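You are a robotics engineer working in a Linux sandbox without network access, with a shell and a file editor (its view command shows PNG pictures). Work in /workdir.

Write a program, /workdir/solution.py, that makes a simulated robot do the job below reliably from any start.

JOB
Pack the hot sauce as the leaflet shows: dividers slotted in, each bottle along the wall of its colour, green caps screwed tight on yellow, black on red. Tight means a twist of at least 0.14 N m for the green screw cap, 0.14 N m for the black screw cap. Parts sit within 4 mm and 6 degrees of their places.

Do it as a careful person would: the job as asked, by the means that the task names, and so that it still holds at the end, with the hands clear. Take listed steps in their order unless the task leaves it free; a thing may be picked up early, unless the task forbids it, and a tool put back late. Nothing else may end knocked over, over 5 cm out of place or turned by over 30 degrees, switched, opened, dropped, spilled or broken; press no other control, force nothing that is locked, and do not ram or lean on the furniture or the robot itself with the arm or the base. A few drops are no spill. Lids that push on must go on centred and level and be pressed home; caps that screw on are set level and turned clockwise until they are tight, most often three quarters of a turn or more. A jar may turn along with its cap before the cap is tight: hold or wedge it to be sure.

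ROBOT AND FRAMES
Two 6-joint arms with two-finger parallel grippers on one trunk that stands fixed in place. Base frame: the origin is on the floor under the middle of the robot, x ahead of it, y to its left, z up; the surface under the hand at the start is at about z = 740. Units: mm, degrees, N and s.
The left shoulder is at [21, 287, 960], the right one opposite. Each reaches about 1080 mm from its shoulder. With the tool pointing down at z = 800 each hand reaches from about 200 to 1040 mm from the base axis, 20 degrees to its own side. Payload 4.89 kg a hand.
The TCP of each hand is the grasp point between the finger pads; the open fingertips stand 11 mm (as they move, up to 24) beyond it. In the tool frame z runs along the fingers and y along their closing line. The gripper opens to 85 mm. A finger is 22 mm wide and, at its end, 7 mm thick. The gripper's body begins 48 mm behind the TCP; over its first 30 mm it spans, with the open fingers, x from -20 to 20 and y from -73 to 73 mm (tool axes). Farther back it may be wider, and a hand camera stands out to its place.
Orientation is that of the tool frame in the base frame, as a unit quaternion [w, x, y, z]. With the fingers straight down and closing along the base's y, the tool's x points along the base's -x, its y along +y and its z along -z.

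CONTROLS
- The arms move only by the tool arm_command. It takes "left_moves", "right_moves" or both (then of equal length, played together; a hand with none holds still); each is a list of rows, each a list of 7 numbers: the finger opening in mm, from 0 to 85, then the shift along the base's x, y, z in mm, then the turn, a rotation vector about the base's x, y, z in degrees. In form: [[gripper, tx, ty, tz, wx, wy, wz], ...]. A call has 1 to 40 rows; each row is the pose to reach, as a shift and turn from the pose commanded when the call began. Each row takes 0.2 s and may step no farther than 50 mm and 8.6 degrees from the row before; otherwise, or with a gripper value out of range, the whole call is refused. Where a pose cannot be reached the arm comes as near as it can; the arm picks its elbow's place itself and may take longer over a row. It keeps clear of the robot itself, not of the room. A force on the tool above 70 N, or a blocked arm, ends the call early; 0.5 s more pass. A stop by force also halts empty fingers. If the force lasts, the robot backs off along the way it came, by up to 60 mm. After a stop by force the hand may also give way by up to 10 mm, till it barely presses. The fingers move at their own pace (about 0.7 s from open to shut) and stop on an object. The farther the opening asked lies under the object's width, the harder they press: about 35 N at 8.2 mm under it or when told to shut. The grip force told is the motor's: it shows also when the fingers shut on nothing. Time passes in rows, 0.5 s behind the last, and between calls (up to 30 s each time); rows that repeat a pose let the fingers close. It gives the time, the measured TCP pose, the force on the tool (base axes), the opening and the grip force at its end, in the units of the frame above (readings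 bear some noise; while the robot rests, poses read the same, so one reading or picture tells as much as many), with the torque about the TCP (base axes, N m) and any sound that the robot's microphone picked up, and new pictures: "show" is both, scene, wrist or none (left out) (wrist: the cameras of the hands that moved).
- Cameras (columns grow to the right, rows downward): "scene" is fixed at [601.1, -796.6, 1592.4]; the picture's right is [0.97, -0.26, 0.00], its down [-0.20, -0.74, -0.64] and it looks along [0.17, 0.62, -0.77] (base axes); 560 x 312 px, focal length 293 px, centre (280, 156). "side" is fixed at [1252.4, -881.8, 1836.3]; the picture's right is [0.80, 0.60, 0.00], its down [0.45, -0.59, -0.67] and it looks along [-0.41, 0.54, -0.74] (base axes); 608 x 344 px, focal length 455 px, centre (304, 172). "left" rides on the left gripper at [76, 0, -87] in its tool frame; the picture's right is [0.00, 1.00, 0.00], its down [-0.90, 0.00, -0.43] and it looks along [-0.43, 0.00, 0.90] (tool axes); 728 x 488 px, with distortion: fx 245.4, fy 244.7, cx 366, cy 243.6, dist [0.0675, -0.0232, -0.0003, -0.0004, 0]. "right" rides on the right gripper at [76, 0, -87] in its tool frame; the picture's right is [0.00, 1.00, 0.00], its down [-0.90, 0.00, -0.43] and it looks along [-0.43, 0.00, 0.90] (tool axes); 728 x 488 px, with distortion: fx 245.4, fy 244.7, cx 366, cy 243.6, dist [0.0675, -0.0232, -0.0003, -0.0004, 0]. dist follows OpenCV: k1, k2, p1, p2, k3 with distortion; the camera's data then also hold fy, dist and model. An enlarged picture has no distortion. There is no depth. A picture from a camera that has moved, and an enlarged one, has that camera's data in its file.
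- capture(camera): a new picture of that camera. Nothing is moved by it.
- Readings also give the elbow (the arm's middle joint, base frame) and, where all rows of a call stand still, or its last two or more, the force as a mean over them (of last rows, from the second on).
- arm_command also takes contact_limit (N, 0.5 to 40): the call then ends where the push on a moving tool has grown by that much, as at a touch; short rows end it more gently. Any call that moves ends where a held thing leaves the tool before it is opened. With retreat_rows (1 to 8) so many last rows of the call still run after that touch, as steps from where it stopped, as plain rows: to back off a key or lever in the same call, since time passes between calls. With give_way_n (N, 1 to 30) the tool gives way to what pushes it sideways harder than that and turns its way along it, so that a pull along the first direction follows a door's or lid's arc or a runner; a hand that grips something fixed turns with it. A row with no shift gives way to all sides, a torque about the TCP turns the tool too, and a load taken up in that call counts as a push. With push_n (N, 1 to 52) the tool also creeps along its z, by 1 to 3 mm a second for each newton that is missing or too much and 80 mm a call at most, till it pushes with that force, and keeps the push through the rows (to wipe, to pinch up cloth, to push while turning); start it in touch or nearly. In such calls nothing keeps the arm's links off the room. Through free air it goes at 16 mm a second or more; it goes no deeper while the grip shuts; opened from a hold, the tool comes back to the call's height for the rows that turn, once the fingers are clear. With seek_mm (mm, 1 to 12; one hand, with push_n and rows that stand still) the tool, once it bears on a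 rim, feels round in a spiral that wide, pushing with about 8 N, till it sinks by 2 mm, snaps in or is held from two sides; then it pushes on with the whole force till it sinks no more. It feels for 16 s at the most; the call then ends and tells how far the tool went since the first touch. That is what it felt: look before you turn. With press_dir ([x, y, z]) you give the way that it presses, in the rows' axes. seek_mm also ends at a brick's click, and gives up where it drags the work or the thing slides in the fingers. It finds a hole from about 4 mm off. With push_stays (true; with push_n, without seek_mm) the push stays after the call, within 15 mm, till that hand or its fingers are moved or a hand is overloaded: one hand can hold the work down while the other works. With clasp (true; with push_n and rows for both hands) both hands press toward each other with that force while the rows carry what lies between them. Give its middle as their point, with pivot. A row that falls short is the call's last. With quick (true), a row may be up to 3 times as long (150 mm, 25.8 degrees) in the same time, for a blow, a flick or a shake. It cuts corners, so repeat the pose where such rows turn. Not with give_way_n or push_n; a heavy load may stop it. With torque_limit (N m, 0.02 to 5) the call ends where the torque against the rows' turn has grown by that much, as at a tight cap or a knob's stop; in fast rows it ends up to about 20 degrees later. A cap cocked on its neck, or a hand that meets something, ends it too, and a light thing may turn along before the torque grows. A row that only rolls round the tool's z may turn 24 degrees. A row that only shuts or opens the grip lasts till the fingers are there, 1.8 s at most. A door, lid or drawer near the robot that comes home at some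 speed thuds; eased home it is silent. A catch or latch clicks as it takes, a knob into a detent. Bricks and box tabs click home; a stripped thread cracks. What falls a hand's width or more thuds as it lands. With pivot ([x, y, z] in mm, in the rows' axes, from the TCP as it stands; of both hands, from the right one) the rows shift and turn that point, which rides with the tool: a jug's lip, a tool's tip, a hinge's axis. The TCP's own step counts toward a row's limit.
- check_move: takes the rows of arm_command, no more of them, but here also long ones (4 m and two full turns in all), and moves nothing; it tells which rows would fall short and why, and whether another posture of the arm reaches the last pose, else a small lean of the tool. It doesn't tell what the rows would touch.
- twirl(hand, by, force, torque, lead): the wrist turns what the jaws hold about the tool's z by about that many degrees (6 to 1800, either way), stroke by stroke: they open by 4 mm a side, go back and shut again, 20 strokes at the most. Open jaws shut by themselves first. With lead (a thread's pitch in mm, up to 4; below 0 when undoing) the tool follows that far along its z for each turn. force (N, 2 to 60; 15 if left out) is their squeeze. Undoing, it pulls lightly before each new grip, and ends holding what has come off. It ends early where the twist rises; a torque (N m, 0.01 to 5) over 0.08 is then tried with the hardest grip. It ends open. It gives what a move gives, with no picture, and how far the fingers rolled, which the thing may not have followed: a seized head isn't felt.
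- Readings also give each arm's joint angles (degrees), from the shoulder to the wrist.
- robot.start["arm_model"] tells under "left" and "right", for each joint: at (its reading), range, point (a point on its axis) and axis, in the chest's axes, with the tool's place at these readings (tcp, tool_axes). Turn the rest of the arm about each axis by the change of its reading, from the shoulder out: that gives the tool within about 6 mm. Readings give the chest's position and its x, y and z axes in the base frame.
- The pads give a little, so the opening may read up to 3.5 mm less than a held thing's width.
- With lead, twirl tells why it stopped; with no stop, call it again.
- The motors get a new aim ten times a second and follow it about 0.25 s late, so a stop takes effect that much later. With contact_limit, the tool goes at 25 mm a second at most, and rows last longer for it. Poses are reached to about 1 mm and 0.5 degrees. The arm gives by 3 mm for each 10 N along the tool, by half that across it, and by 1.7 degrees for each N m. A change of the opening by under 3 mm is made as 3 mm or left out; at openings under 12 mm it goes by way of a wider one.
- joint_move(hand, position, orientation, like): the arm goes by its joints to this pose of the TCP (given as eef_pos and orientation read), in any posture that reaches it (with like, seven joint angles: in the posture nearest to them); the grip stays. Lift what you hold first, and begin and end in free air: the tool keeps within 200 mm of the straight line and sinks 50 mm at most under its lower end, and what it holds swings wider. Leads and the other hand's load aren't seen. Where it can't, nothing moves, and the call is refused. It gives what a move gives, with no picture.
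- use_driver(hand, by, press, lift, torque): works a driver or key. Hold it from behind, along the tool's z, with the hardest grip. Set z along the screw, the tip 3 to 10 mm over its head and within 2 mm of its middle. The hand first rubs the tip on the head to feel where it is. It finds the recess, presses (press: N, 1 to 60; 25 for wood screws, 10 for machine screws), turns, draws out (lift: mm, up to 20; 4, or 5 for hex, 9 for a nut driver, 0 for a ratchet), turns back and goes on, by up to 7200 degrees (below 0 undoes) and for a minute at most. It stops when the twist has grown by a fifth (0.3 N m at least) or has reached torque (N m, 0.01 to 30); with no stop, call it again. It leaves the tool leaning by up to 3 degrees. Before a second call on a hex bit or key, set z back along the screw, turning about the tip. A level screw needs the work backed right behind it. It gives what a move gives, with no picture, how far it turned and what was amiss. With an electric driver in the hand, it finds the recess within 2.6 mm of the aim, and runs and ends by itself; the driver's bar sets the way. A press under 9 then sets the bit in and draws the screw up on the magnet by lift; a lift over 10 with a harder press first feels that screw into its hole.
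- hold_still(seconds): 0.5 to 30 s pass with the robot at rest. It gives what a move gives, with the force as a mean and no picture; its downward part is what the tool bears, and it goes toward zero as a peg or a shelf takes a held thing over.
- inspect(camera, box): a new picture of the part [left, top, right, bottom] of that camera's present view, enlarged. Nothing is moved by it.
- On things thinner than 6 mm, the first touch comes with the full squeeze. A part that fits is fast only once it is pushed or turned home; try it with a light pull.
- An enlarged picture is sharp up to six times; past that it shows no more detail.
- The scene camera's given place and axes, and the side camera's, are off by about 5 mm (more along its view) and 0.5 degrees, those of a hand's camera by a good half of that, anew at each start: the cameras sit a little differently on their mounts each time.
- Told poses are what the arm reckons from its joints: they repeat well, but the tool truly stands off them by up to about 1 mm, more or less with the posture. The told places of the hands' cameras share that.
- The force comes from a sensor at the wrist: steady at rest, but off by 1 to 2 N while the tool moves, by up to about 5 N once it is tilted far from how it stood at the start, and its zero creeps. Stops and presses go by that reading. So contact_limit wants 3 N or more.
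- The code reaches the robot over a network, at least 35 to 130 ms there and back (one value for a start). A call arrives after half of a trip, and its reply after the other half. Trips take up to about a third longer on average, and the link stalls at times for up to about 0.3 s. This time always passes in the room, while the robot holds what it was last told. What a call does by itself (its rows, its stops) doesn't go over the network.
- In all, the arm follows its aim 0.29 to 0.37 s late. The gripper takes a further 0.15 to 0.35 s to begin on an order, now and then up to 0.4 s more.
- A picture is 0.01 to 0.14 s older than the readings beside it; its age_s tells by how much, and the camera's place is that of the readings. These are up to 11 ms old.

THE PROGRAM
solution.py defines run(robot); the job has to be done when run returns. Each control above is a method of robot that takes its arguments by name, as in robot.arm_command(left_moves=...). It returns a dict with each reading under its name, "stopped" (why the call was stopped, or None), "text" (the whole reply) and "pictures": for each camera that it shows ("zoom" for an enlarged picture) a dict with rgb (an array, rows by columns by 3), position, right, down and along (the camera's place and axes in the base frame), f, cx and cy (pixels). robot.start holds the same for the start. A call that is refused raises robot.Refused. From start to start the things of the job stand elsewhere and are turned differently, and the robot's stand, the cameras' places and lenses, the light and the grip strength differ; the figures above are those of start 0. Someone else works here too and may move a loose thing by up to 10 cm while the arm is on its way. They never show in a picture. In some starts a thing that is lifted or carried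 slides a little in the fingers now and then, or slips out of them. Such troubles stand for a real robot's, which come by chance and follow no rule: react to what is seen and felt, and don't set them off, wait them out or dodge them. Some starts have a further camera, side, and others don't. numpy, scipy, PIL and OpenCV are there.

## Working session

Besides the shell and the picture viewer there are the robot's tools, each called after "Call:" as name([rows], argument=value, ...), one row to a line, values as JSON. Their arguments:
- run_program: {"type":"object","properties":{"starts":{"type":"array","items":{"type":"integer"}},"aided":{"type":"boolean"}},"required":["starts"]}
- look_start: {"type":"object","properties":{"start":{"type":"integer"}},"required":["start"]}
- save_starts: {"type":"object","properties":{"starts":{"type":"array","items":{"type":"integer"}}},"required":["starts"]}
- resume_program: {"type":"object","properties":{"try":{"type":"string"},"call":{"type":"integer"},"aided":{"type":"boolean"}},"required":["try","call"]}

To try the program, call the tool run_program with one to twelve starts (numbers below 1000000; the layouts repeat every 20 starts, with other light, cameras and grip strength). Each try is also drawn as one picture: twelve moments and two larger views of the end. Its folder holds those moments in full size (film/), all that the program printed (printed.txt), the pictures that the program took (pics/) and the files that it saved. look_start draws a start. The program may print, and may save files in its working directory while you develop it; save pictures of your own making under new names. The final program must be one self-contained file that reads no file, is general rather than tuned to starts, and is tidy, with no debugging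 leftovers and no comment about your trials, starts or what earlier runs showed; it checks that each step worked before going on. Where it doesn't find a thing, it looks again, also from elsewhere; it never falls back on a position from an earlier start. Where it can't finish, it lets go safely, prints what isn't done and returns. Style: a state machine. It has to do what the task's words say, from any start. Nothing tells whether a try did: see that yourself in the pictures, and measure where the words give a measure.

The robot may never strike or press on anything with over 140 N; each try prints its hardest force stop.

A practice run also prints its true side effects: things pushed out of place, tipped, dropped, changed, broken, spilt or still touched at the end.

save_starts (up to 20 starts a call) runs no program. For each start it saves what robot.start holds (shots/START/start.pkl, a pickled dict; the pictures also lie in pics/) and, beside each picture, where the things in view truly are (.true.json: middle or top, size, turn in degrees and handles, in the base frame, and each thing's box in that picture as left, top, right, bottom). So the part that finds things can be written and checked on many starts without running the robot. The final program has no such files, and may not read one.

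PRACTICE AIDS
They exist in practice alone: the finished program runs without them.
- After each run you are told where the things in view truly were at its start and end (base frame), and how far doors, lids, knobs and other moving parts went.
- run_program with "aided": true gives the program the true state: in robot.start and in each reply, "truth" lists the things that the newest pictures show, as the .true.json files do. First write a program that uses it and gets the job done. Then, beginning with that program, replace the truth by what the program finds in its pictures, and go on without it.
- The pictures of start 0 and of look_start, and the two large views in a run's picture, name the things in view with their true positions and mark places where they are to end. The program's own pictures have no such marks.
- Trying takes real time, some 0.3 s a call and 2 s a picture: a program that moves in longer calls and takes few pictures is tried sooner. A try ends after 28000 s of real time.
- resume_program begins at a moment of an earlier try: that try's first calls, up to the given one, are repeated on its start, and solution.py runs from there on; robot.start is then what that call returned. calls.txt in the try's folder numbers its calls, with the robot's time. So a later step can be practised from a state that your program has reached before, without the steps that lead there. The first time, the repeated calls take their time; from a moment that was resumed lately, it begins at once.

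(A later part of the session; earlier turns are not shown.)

```bash
cd /workdir && cat solution.py
```

```text
import numpy as np, cv2, pickle, time
from PIL import Image
from scipy.spatial.transform import Rotation as Rot
np.set_printoptions(suppress=True,precision=2,linewidth=200)
def qR(q): return Rot.from_quat([q[1],q[2],q[3],q[0]]).as_matrix()
def Rz(a): return Rot.from_euler('z',a,degrees=True).as_matrix()
def Ry(a): return Rot.from_euler('y',a,degrees=True).as_matrix()
def Rx(a): return Rot.from_euler('x',a,degrees=True).as_matrix()
DOWN=np.diag([-1.,1,-1])
def wrap(a,p=360): return (a+p/2)%p-p/2
class B:
    def __init__(s,robot):
        s.r=robot; s.last=robot.start; s.grip={h:min(85,robot.start[h+'_opening']) for h in('left','right')}
        s.cmd={h:s.pose(h) for h in('left','right')}
        for h in s.grip:
            if robot.start[h+'_grasp_force']>5: s.grip[h]=max(0,s.grip[h]-8)
    def pose(s,h): return np.array(s.last[h+'_eef_pos'],float),qR(s.last[h+'_orientation'])
    def rows(s,h,p,R=None,g=None,step=40,astep=8):
        p0,R0=s.cmd[h]
        if R is None: R=R0
        if g is None: g=s.grip[h]
        d=np.array(p,float)-p0; w=Rot.from_matrix(R@R0.T).as_rotvec(degrees=True)
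        n=int(max(1,np.ceil(np.linalg.norm(d)/step),np.ceil(np.linalg.norm(w)/astep)))
        return [[g,*(d*k/n),*(w*k/n)] for k in range(1,n+1)]
    def log(s,h,tag=''):
        r=s.last
        known=('time_s','left_','right_','chest')
        extra=[l for l in r['text'].split('\n') if not l.startswith(known) and 'joints allow' not in l and not l.startswith('truth')]
        print(h[0],tag,'at',r[h+'_eef_pos'],'F',r[h+'_force'],'T',r[h+'_torque'],'op',r[h+'_opening'],r[h+'_grasp_force'],'j6',r[h+'_joint angles'][6],'t',r['time_s'],' | '.join(extra)[:330])
    def raw(s,h,rows,**kw):
        r=s.r.arm_command(**{h+'_moves':[[float(x) for x in row] for row in rows]},**kw); s.last=r
        p0,R0=s.cmd[h]; row=np.array(rows[-1],float)
        s.cmd[h]=(p0+row[1:4],Rot.from_rotvec(row[4:],degrees=True).as_matrix()@R0); s.grip[h]=row[0]
        tgt=s.cmd[h][0]
        if r['stopped'] or 'push_n' in kw or 'give_way_n' in kw: s.cmd[h]=s.pose(h)
        s.log(h,str(np.round(tgt,1)))
        return r
    def move(s,h,p=None,R=None,g=None,step=40,hold=0,astep=8,**kw):
        if p is None: p=s.cmd[h][0]
        rows=s.rows(h,p,R,g,step,astep); rows+= [rows[-1]]*hold
        return s.raw(h,rows,**kw)
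    def z(s,h,z,**kw):
        p=s.cmd[h][0].copy(); p[2]=z; return s.move(h,p,**kw)
    def still(s,h,t=0.5):
        s.last=s.r.hold_still(seconds=t); s.log(h,'still')
    def save(s,name,pic):
        pickle.dump((pic,{k:v for k,v in s.last.items() if k!='pictures'}),open(name+'.pkl','wb')); Image.fromarray(pic['rgb']).save(name+'.png')
    def cap(s,c,name):
        r=s.r.capture(camera=c); s.save(name,r['pictures'][c]); return r
    def zoom(s,c,box,name):
        r=s.r.inspect(camera=c,box=[int(b) for b in box]); s.save(name,r['pictures']['zoom']); return r
    def truth(s,c='side'):
        return s.r.capture(camera=c)['truth']
def show(T,name):
    for t in T:
        if name in t['name']: print('   TRUTH',t)
BASE={'left':np.array([60,420.]),'right':np.array([60,-420.])}
def reach(h,p):
    return np.sqrt(max(0,812**2-(p[2]+242-960)**2))+100-np.sqrt(np.sum((np.array(p[:2])-BASE[h])**2)-127**2)
def azim(h,p):
    d=np.array(p[:2])-BASE[h]; return np.degrees(np.arctan2(d[1],d[0])+(1 if h=='left' else -1)*np.arcsin(127/np.linalg.norm(d)))
def near(T,name,p):
    L=[t for t in T if name in t['name']]
    return min(L,key=lambda t:np.linalg.norm(np.array(t['centre'][:len(p)])-p)) if L else None
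class D(B):
    n=0; psi={'left':0,'right':0}
    def keep(s,name,pic,r):
        s.n+=1; f=f'd{s.n:03d}_{name}'
        cv2.imwrite(f+'.jpg',pic['rgb'][:,:,::-1],[cv2.IMWRITE_JPEG_QUALITY,98,cv2.IMWRITE_JPEG_SAMPLING_FACTOR,cv2.IMWRITE_JPEG_SAMPLING_FACTOR_444])
        pickle.dump(({k:v for k,v in pic.items() if k!='rgb'},{k:v for k,v in s.last.items() if k not in('pictures','text')},r.get('truth'),{k:v for k,v in r.items() if k not in('pictures','text','truth')}),open(f+'.pkl','wb'))
    def shot(s,h,name):
        r=s.r.capture(camera=h); s.keep(name+'_'+h,r['pictures'][h],r); s.pic=r['pictures'][h]; return r['truth']
    def zoomp(s,h,name,P):
        p,R=s.pose(h); C=p+R@[76,0,-87]; M=R@np.array([[0,1,0],[-.902,0,-.431],[-.431,0,.902]]).T
        q=(np.array(P,float)-C)@M; x=q[:,:2]/q[:,2:]; r2=(x**2).sum(1,keepdims=True); x=x*(1+.0675*r2-.0232*r2**2)*245+[366,243.6]
        lo=np.clip(x.min(0)-6,0,[700,460]); hi=np.clip(x.max(0)+6,lo+20,[728,488])
        r=s.r.inspect(camera=h,box=[int(lo[0]),int(lo[1]),int(hi[0]),int(hi[1])]); s.keep(name+'_'+h,r['pictures']['zoom'],r); return r['truth']
    def go(s,h,p,psi,g=None,hold=1):
        p0=s.cmd[h][0].copy(); a0=s.psi[h]; n=int(max(1,np.ceil(abs(psi-a0)/150)))
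        for k in range(1,n+1): s.move(h,p0+(np.array(p)-p0)*k/n,Rz(a0+(psi-a0)*k/n)@DOWN,g=g,hold=hold if k==n else 0)
        s.psi[h]=psi
    def inhand(s,h,T,name,tag):
        p,R=s.pose(h); t=near(T,name,p)
        if t is None: print('@@',tag,name,'NOT SEEN op',s.last[h+'_opening']); return None
        o=(np.array(t['centre'])-p)@R
        print('@@',tag,name,'off',np.round(o,1),'tilt',t['tilt'],t['foot_top_z'],'op',s.last[h+'_opening'],s.last[h+'_grasp_force'],'t',s.last['time_s']); return o
def box(c,r,z): return [[c[0]+a*r,c[1]+b*r,z] for a in(-1,1) for b in(-1,1)]
def rim(C):
    R=Rz(C['yaw']); return [np.array([*C['centre'][:2],811])+R@[a*88,b*63,0] for a in(-1,1) for b in(-1,1)]
def run(robot):
    b=D(robot); W=list(robot.start['truth'])
    for h in BASE: b.z(h,1130)
    for (x,t),(yl,yr) in [((520,0),(330,-140)),((520,0),(100,-380)),((780,-12),(100,-380)),((780,-12),(330,-140))]:
        for h,y in ((('left',yl),('right',yr)) if yl>200 else (('right',yr),('left',yl))):
            p=np.array([x,y,1130.])
            while reach(h,p)<0: p[0]-=10
            b.move(h,p,Ry(t)@DOWN,hold=1)
        for h in BASE: W+=b.shot(h,'survey')
    things=list({(t['name'],tuple(t['centre'])):t for t in W}.values())
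    C=near(things,'carton',np.zeros(2)); c=np.array(C['centre'][:2])
    park={'left':[450,420,1100],'right':[450,-420,1100]}
    for h in BASE: b.go(h,park[h],0)
    for h in ('right','left'):
        a=azim(h,c)
        for k,da in enumerate((-140,-50,50,140)):
            psi=a+da; p=np.array([*(c+Rz(psi)[:2,0]*48),960.+(30 if k%2 else 0)])
            while reach(h,p)<5: p[:2]+=(BASE[h]-p[:2])*0.01
            if k==0: b.go(h,[*p[:2],1080],psi)
            b.go(h,p,psi,hold=2); b.zoomp(h,'calib',rim(C))
        b.z(h,1080); b.go(h,park[h],0)
    h='left'
    divs=sorted([t for t in things if 'divider' in t['name']],key=lambda t:-t['centre'][0])
    for i,Dv in enumerate(divs):
        d=np.array(Dv['centre'][:2])
        b.z(h,990); b.go(h,[d[0]+45,d[1],990],0,g=22); b.z(h,900,hold=2); b.zoomp(h,'rack',[[d[0]+a*60,d[1]+e*95,808] for a in(-1,1) for e in(-1,1)])
        b.go(h,[*d,850],-90,hold=4); T=b.shot(h,'divover'); t=near(T,'divider',d)
        if t and np.linalg.norm(np.array(t['centre'][:2])-d)>3: print('@@ MOVED',Dv,t)
        b.z(h,812,step=25); b.move(h,g=0)
        T=b.zoomp(h,'divgrip',[[d[0]+a*25,d[1]+e*90,808] for a in(-1,1) for e in(-1,1)]); b.inhand(h,T,'divider','grip')
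        b.z(h,985,step=25)
        ex=Rz(C['yaw'])[:2,0]; q=c+ex*[0,-25.5,25.5][i]; psi=wrap(C['yaw']+(0 if i==0 else 90)+90,180)-90
        p=np.array([*q,985])
        while reach(h,p)<0: p[2]-=10
        b.go(h,p,psi); b.z(h,890,hold=2)
        b.zoomp(h,'divcarton',rim(C)); p,R=b.pose(h)
        T=b.zoomp(h,'divheld',[p+R@[e*90,a*25,4] for a in(-1,1) for e in(-1,1)]); o=b.inhand(h,T,'divider','over')
        if o is None or np.linalg.norm(o)>60: b.shot(h,'lost'); print('@@',[t for t in T if 'div' in t['name']]); b.move(h,g=22); continue
        b.go(h,[*(q-R[:2,0]*o[0]),890],psi)
        b.z(h,812 if i==0 else 837,step=4,contact_limit=8); print('@@ in at',b.last[h+'_eef_pos'][2])
        b.move(h,g=15); b.z(h,930,hold=1); b.zoomp(h,'divdone',rim(C))
    b.z(h,1050); b.go(h,park[h],0)
    h='right'; cells=[]
    bots=sorted([t for t in things if 'bottle' in t['name']],key=lambda t:t['name'])
    def approach(h,name,d,zs,psi,g,r,ztop):
        for z in zs:
            for k in range(4):
                b.go(h,[*d,z],psi,g=g,hold=3)
                T=b.zoomp(h,name.split()[-1]+'over',box(d,r,ztop)) if z==zs[-1] and k==0 else b.shot(h,name.split()[-1]+'wide')
                t=near(T,name,d)
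                if t is None: t=near(b.shot(h,'seek'),name,d)
                if t is None: return None
                e=np.array(t['centre'][:2])
                if np.linalg.norm(e-d)<3: break
                print('@@ MOVED',name,d,e,'z',z); d=e; b.z(h,zs[0])
        return d
    for i,Bt in enumerate(bots):
        d=np.array(Bt['centre'][:2]); ex=Rz(C['yaw'])[:2,0]; ey=Rz(C['yaw'])[:2,1]
        if reach(h,[*d,980])<0: print('@@ far',d); continue
        b.z(h,980); d=approach(h,Bt['name'],d,(980,925),0,45,35,880)
        if d is None: continue
        b.z(h,880+23.7-16,step=25); b.move(h,g=0); b.inhand(h,b.zoomp(h,'botgrip',box(d,25,880)+box(d,30,740)),'bottle','grip')
        p=np.array([*d,1050.])
        while reach(h,p)<0: p[:2]+=(BASE[h]-p[:2])*0.01
        b.z(h,980,step=25); b.move(h,p,step=25)
        q=c+ex*51*(i%3-1)+ey*25.5*(1 if i<3 else -1); p=np.array([*q,1050.])
        while reach(h,p)<0: p[2]-=5
        b.go(h,p,0); b.z(h,972,hold=2)
        T=b.shot(h,'botcarton'); C=near(T,'carton',c) or C; c=np.array(C['centre'][:2])
        p,R=b.pose(h); T=b.zoomp(h,'botheld',box(p,25,p[2]-8)+box(p,30,p[2]-148)); o=b.inhand(h,T,'bottle','over')
        if o is None or np.linalg.norm(o[:2])>30 or b.last[h+'_opening']<15: print('@@ lost',[t for t in b.shot(h,'lost') if 'bottle' in t['name']]); b.move(h,g=45); continue
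        b.go(h,[*(q-R[:2,0]*o[0]),972],0); b.z(h,880,step=4,contact_limit=8); print('@@ in at',b.last[h+'_eef_pos'][2]); cells.append((q,Bt['name']))
        b.move(h,g=40)
    b.z(h,1000,hold=2); b.shot(h,'full'); b.z(h,1050); b.go(h,park[h],0)
    caps=sorted([t for t in things if 'cap' in t['name']],key=lambda t:t['name'])
    for Cp,(q,nm) in zip(caps,cells):
        d=np.array(Cp['centre'][:2])
        h=max(BASE,key=lambda h:min(reach(h,[*d,950]),reach(h,[*q,950])))
        if min(reach(h,[*d,950]),reach(h,[*q,950]))<0: print('@@ far',d); continue
        u=(d-c)@Rz(C['yaw'])[:2,:2]; gap=np.abs(u)-[83,57.5]; n=Rz(C['yaw'])[:2,int(np.argmax(gap))]*np.sign(u[int(np.argmax(gap))])
        psi=0 if gap.max()>120 else wrap(np.degrees(np.arctan2(-n[1],-n[0])))
        if abs(psi)>120: psi=np.sign(psi)*100
        b.go(h,[*d,960],psi,g=45); d=approach(h,Cp['name'],d,(880,795),psi,45,30,757)
        if d is not None:
            b.z(h,766.6,step=10,contact_limit=6); b.move(h,g=0); b.inhand(h,b.zoomp(h,'capgrip',box(d,22,757)),'cap','grip')
            b.z(h,960); psi=azim(h,q)+160; b.go(h,[*q,960],psi,hold=2)
            T=b.zoomp(h,'neck',box(q,30,887)); p,R=b.pose(h); o=b.inhand(h,b.zoomp(h,'capheld',box(p,22,p[2]-10)),'cap','over')
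            if o is not None and np.linalg.norm(o)<40 and b.last[h+'_opening']>20:
                q=np.array(near(T,'bottle',q)['centre'][:2]); b.go(h,[*(q-R[:2,0]*o[0]),925],psi); b.z(h,890,step=3,contact_limit=5); print('@@ on at',b.last[h+'_eef_pos'][2])
                b.raw(h,[[0,0,0,0,0,0,-20*k] for k in range(0,16)],push_n=10,torque_limit=0.15); b.psi[h]=psi-wrap(psi-150-np.degrees(np.arctan2(-b.pose(h)[1][1,0],-b.pose(h)[1][0,0])))-150; print('@@ turned',b.last[h+'_eef_pos'][2],b.last['stopped'])
                b.move(h,g=38); b.z(h,960); b.still(h); b.cmd[h]=b.pose(h); b.zoomp(h,'capon',box(q,30,892))
            else: print('@@ lost',[t for t in b.shot(h,'lost') if 'cap' in t['name']])
        b.z(h,975); b.go(h,[450,park[h][1],1000],0,g=45)
    for h in BASE: b.z(h,1130)
    b.go('right',[620,-140,1130],0,g=85); b.shot('right','end')
```

```bash
cd /workdir && grep '@@' runs/012_start3/printed.txt | cut -c1-160; cp solution.py collect.py
cat truth_all.py mont.py; ls shots/0 shots/0/pics; cat shots/0/pics/*right*.true.json | head -60
```

```text
@@ grip divider off [-0.   0.3 36.2] tilt 0 [744.0, 808.0] op 2.9 22.7 t 87.3
@@ over divider off [-0.4 -0.3 35.9] tilt 0 [822.0, 886.0] op 2.9 23.4 t 93.7
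@@ in at 814.9
@@ grip divider off [-0.  -0.2 35.9] tilt 0 [744.0, 808.0] op 2.9 22.6 t 116.2
@@ over divider off [-0.  -0.7 36.6] tilt 0 [821.0, 886.0] op 2.9 22.4 t 123.3
@@ in at 837.2
@@ grip divider off [-0.   0.1 36.4] tilt 0 [744.0, 808.0] op 2.9 23.0 t 143.2
@@ over divider off [ 0.4 -0.4 36.5] tilt 0 [821.0, 885.0] op 2.9 23.0 t 150.4
@@ in at 836.7
@@ grip bottle off [ 0.8 -0.3 77.6] tilt 0 [740.0, 880.0] op 22.0 27.6 t 171.8
@@ over bottle off [ 0.4  0.2 77.3] tilt 0 [824.0, 965.0] op 22.0 28.0 t 179.8
@@ in at 894.8
@@ grip bottle off [-0.7  0.3 77. ] tilt 0 [740.0, 880.0] op 22.0 27.7 t 196.9
@@ over bottle off [-0.2  0.6 77.6] tilt 0 [824.0, 964.0] op 22.0 28.1 t 203.6
@@ in at 894.0
@@ grip bottle off [-0.4 -0.6 77.7] tilt 0 [740.0, 880.0] op 22.0 27.9 t 220.4
@@ over bottle off [ 0.1  0.3 77.1] tilt 0 [825.0, 965.0] op 22.0 28.0 t 227.8
@@ in at 894.3
@@ grip bottle off [-0.8 -0.3 77.2] tilt 0 [740.0, 880.0] op 21.6 27.5 t 245.1
@@ over bottle off [-0.8 -0.3 76.8] tilt 0 [825.0, 965.0] op 21.6 27.8 t 251.8
@@ in at 893.8
@@ grip bottle off [ 0.3 -0.9 77.8] tilt 0 [740.0, 880.0] op 21.6 27.3 t 269.7
@@ over bottle off [ 0.4  0.  78.1] tilt 0 [824.0, 965.0] op 21.6 27.7 t 277.6
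@@ in at 894.8
@@ grip bottle off [-0.9 -0.5 77.8] tilt 0 [740.0, 880.0] op 22.0 28.1 t 293.6
@@ over bottle off [-0.4 -0.  78.1] tilt 0 [824.0, 964.0] op 22.0 27.6 t 300.2
@@ in at 894.8
@@ grip cap off [-0.1  0.2 17.7] tilt 0 [740.0, 757.0] op 29.2 27.8 t 326.9
@@ over cap off [-0.3  0.3 18.3] tilt 0 [933.0, 951.0] op 29.2 28.1 t 330.9
@@ on at 904.6
@@ turned 901.8 None
@@ grip cap off [ 0.1 -0.3 17.5] tilt 0 [740.0, 757.0] op 29.5 28.1 t 361.1
@@ over cap off [ 0.8  0.4 17.6] tilt 0 [933.0, 950.0] op 29.5 27.8 t 367.7
@@ on at 904.4
@@ turned 901.9 None
@@ grip cap off [ 0.4 -0.  17.4] tilt 0 [740.0, 757.0] op 29.5 28.3 t 396.6
@@ over cap off [ 1.   0.3 18. ] tilt 0 [934.0, 951.0] op 29.5 28.1 t 403.2
@@ on at 904.1
@@ turned 901.4 None
@@ grip cap off [ 0.3 -0.1 17.5] tilt 0 [740.0, 757.0] op 29.2 27.4 t 433.4
@@ over cap off [ 0.7 -0.4 18. ] tilt 0 [933.0, 950.0] op 29.2 28.2 t 443.2
@@ on at 904.6
@@ turned 901.7 None
@@ grip cap off [-0.4  0.  17.6] tilt 0 [740.0, 757.0] op 29.5 27.5 t 472.5
@@ over cap off [ 0.2 -0.1 18.6] tilt 0 [933.0, 950.0] op 29.2 27.8 t 481.2
@@ on at 904.5
@@ turned 901.9 None
@@ grip cap off [-0.4 -0.2 17.6] tilt 0 [740.0, 757.0] op 29.2 27.6 t 508.8
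@@ over cap off [-0.4  0.7 18.1] tilt 0 [934.0, 951.0] op 29.2 27.8 t 515.6
@@ on at 904.5
@@ turned 901.7 None
import json,glob,pickle
def load(s):
    T={}
    out=[]
    for f in glob.glob(f'shots/{s}/pics/*.true.json'):
        for t in json.load(open(f))['things']:
            k=(t['name'],tuple(t['centre']))
            if k not in T: T[k]=t
    return list(T.values())
if __name__=='__main__':
  for s in range(20):
    d=pickle.load(open(f'shots/{s}/start.pkl','rb'))
    print('== start',s,list(d['pictures']),d['left_eef_pos'],d['right_eef_pos'],d['chest position'])
    for t in sorted(load(s),key=lambda t:t['name']):
        print('  ',t['name'],t['centre'],t['size'],t['yaw'],t['tilt'],t['foot_top_z'],{k:v for k,v in t.items() if k not in('name','centre','size','yaw','tilt','foot_top_z','box')} or '')
import sys
from PIL import Image
def mont(files,out,cols=2,rot=0,scale=1.0):
    ims=[Image.open(f).convert('RGB').rotate(rot,expand=True) for f in files]
    ims=[i.resize((int(i.width*scale),int(i.height*scale)),Image.LANCZOS) for i in ims]
    w=max(i.width for i in ims);h=max(i.height for i in ims)
    W=Image.new('RGB',(cols*w,((len(ims)+cols-1)//cols)*h))
    for k,i in enumerate(ims): W.paste(i,((k%cols)*w,(k//cols)*h))
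    W.save(out)
if __name__=='__main__':
    mont(sys.argv[5:],sys.argv[1],int(sys.argv[2]),int(sys.argv[3]),float(sys.argv[4]))
shots/0:
pics
start.pkl

shots/0/pics:
000_left.json
000_left.png
000_left.true.json
000_right.json
000_right.png
000_right.true.json
000_scene.json
000_scene.png
000_scene.true.json
000_side.json
000_side.png
000_side.true.json
{"time_s": 0.0, "things": [{"name": "sauce carton", "centre": [729.0, -67.0, 777.0], "size": [166.0, 115.0, 68.0], "yaw": -143.0, "tilt": 0, "foot_top_z": [743.0, 811.0], "box": [388, 235, 484, 344]}, {"name": "long divider", "centre": [857.0, 250.0, 776.0], "size": [158.0, 3.0, 64.0], "yaw": -90.0, "tilt": 0, "foot_top_z": [744.0, 808.0], "box": [541, 333, 643, 356]}, {"name": "short divider", "centre": [815.0, 250.0, 776.0], "size": [107.0, 3.0, 64.0], "yaw": -90.0, "tilt": 0, "foot_top_z": [744.0, 808.0], "box": [560, 318, 639, 339]}, {"name": "short divider", "centre": [773.0, 250.0, 776.0], "size": [107.0, 3.0, 64.0], "yaw": -90.0, "tilt": 0, "foot_top_z": [744.0, 808.0], "box": [566, 302, 650, 323]}, {"name": "yellow sauce bottle", "centre": [604.0, -472.0, 810.0], "size": [45.0, 45.0, 140.0], "yaw": -11.0, "tilt": 0, "foot_top_z": [740.0, 880.0], "box": [150, 212, 231, 268]}, {"name": "yellow sauce bottle", "centre": [681.0, -263.0, 810.0], "size": [45.0, 45.0, 140.0], "yaw": 41.0, "tilt": 0, "foot_top_z": [740.0, 880.0], "box": [318, 251, 349, 312]}, {"name": "yellow sauce bottle", "centre": [568.0, -271.0, 810.0], "size": [45.0, 45.0, 140.0], "yaw": -158.0, "tilt": 0, "foot_top_z": [740.0, 880.0], "box": [306, 192, 343, 243]}, {"name": "red sauce bottle", "centre": [875.0, -340.0, 810.0], "size": [45.0, 45.0, 140.0], "yaw": -100.0, "tilt": 0, "foot_top_z": [740.0, 880.0], "box": [285, 328, 318, 399]}, {"name":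 "red sauce bottle", "centre": [887.0, -50.0, 810.0], "size": [45.0, 45.0, 140.0], "yaw": -71.0, "tilt": 0, "foot_top_z": [740.0, 880.0], "box": [426, 333, 461, 403]}, {"name": "red sauce bottle", "centre": [858.0, -467.0, 810.0], "size": [45.0, 45.0, 140.0], "yaw": -93.0, "tilt": 0, "foot_top_z": [740.0, 880.0]}, {"name": "green screw cap", "centre": [616.0, 167.0, 748.0], "size": [30.0, 30.0, 17.0], "yaw": -174.0, "tilt": 0, "foot_top_z": [740.0, 757.0], "box": [564, 220, 590, 239]}, {"name": "green screw cap", "centre": [523.0, -184.0, 748.0], "size": [30.0, 30.0, 17.0], "yaw": -161.0, "tilt": 0, "foot_top_z": [740.0, 757.0], "box": [370, 168, 388, 189]}, {"name": "green screw cap", "centre": [674.0, 270.0, 748.0], "size": [30.0, 30.0, 17.0], "yaw": 42.0, "tilt": 0, "foot_top_z": [740.0, 757.0], "box": [610, 249, 636, 267]}, {"name": "black screw cap", "centre": [787.0, 125.0, 748.0], "size": [30.0, 30.0, 17.0], "yaw": -169.0, "tilt": 0, "foot_top_z": [740.0, 757.0], "box": [516, 297, 536, 314]}, {"name": "black screw cap", "centre": [812.0, -567.0, 748.0], "size": [30.0, 30.0, 17.0], "yaw": 11.0, "tilt": 0, "foot_top_z": [740.0, 757.0], "box": [185, 308, 206, 325]}, {"name": "black screw cap", "centre": [616.0, 98.0, 748.0], "size": [30.0, 30.0, 17.0], "yaw": -119.0, "tilt": 0, "foot_top_z": [740.0, 757.0], "box": [525, 220, 549, 239]}]}
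```

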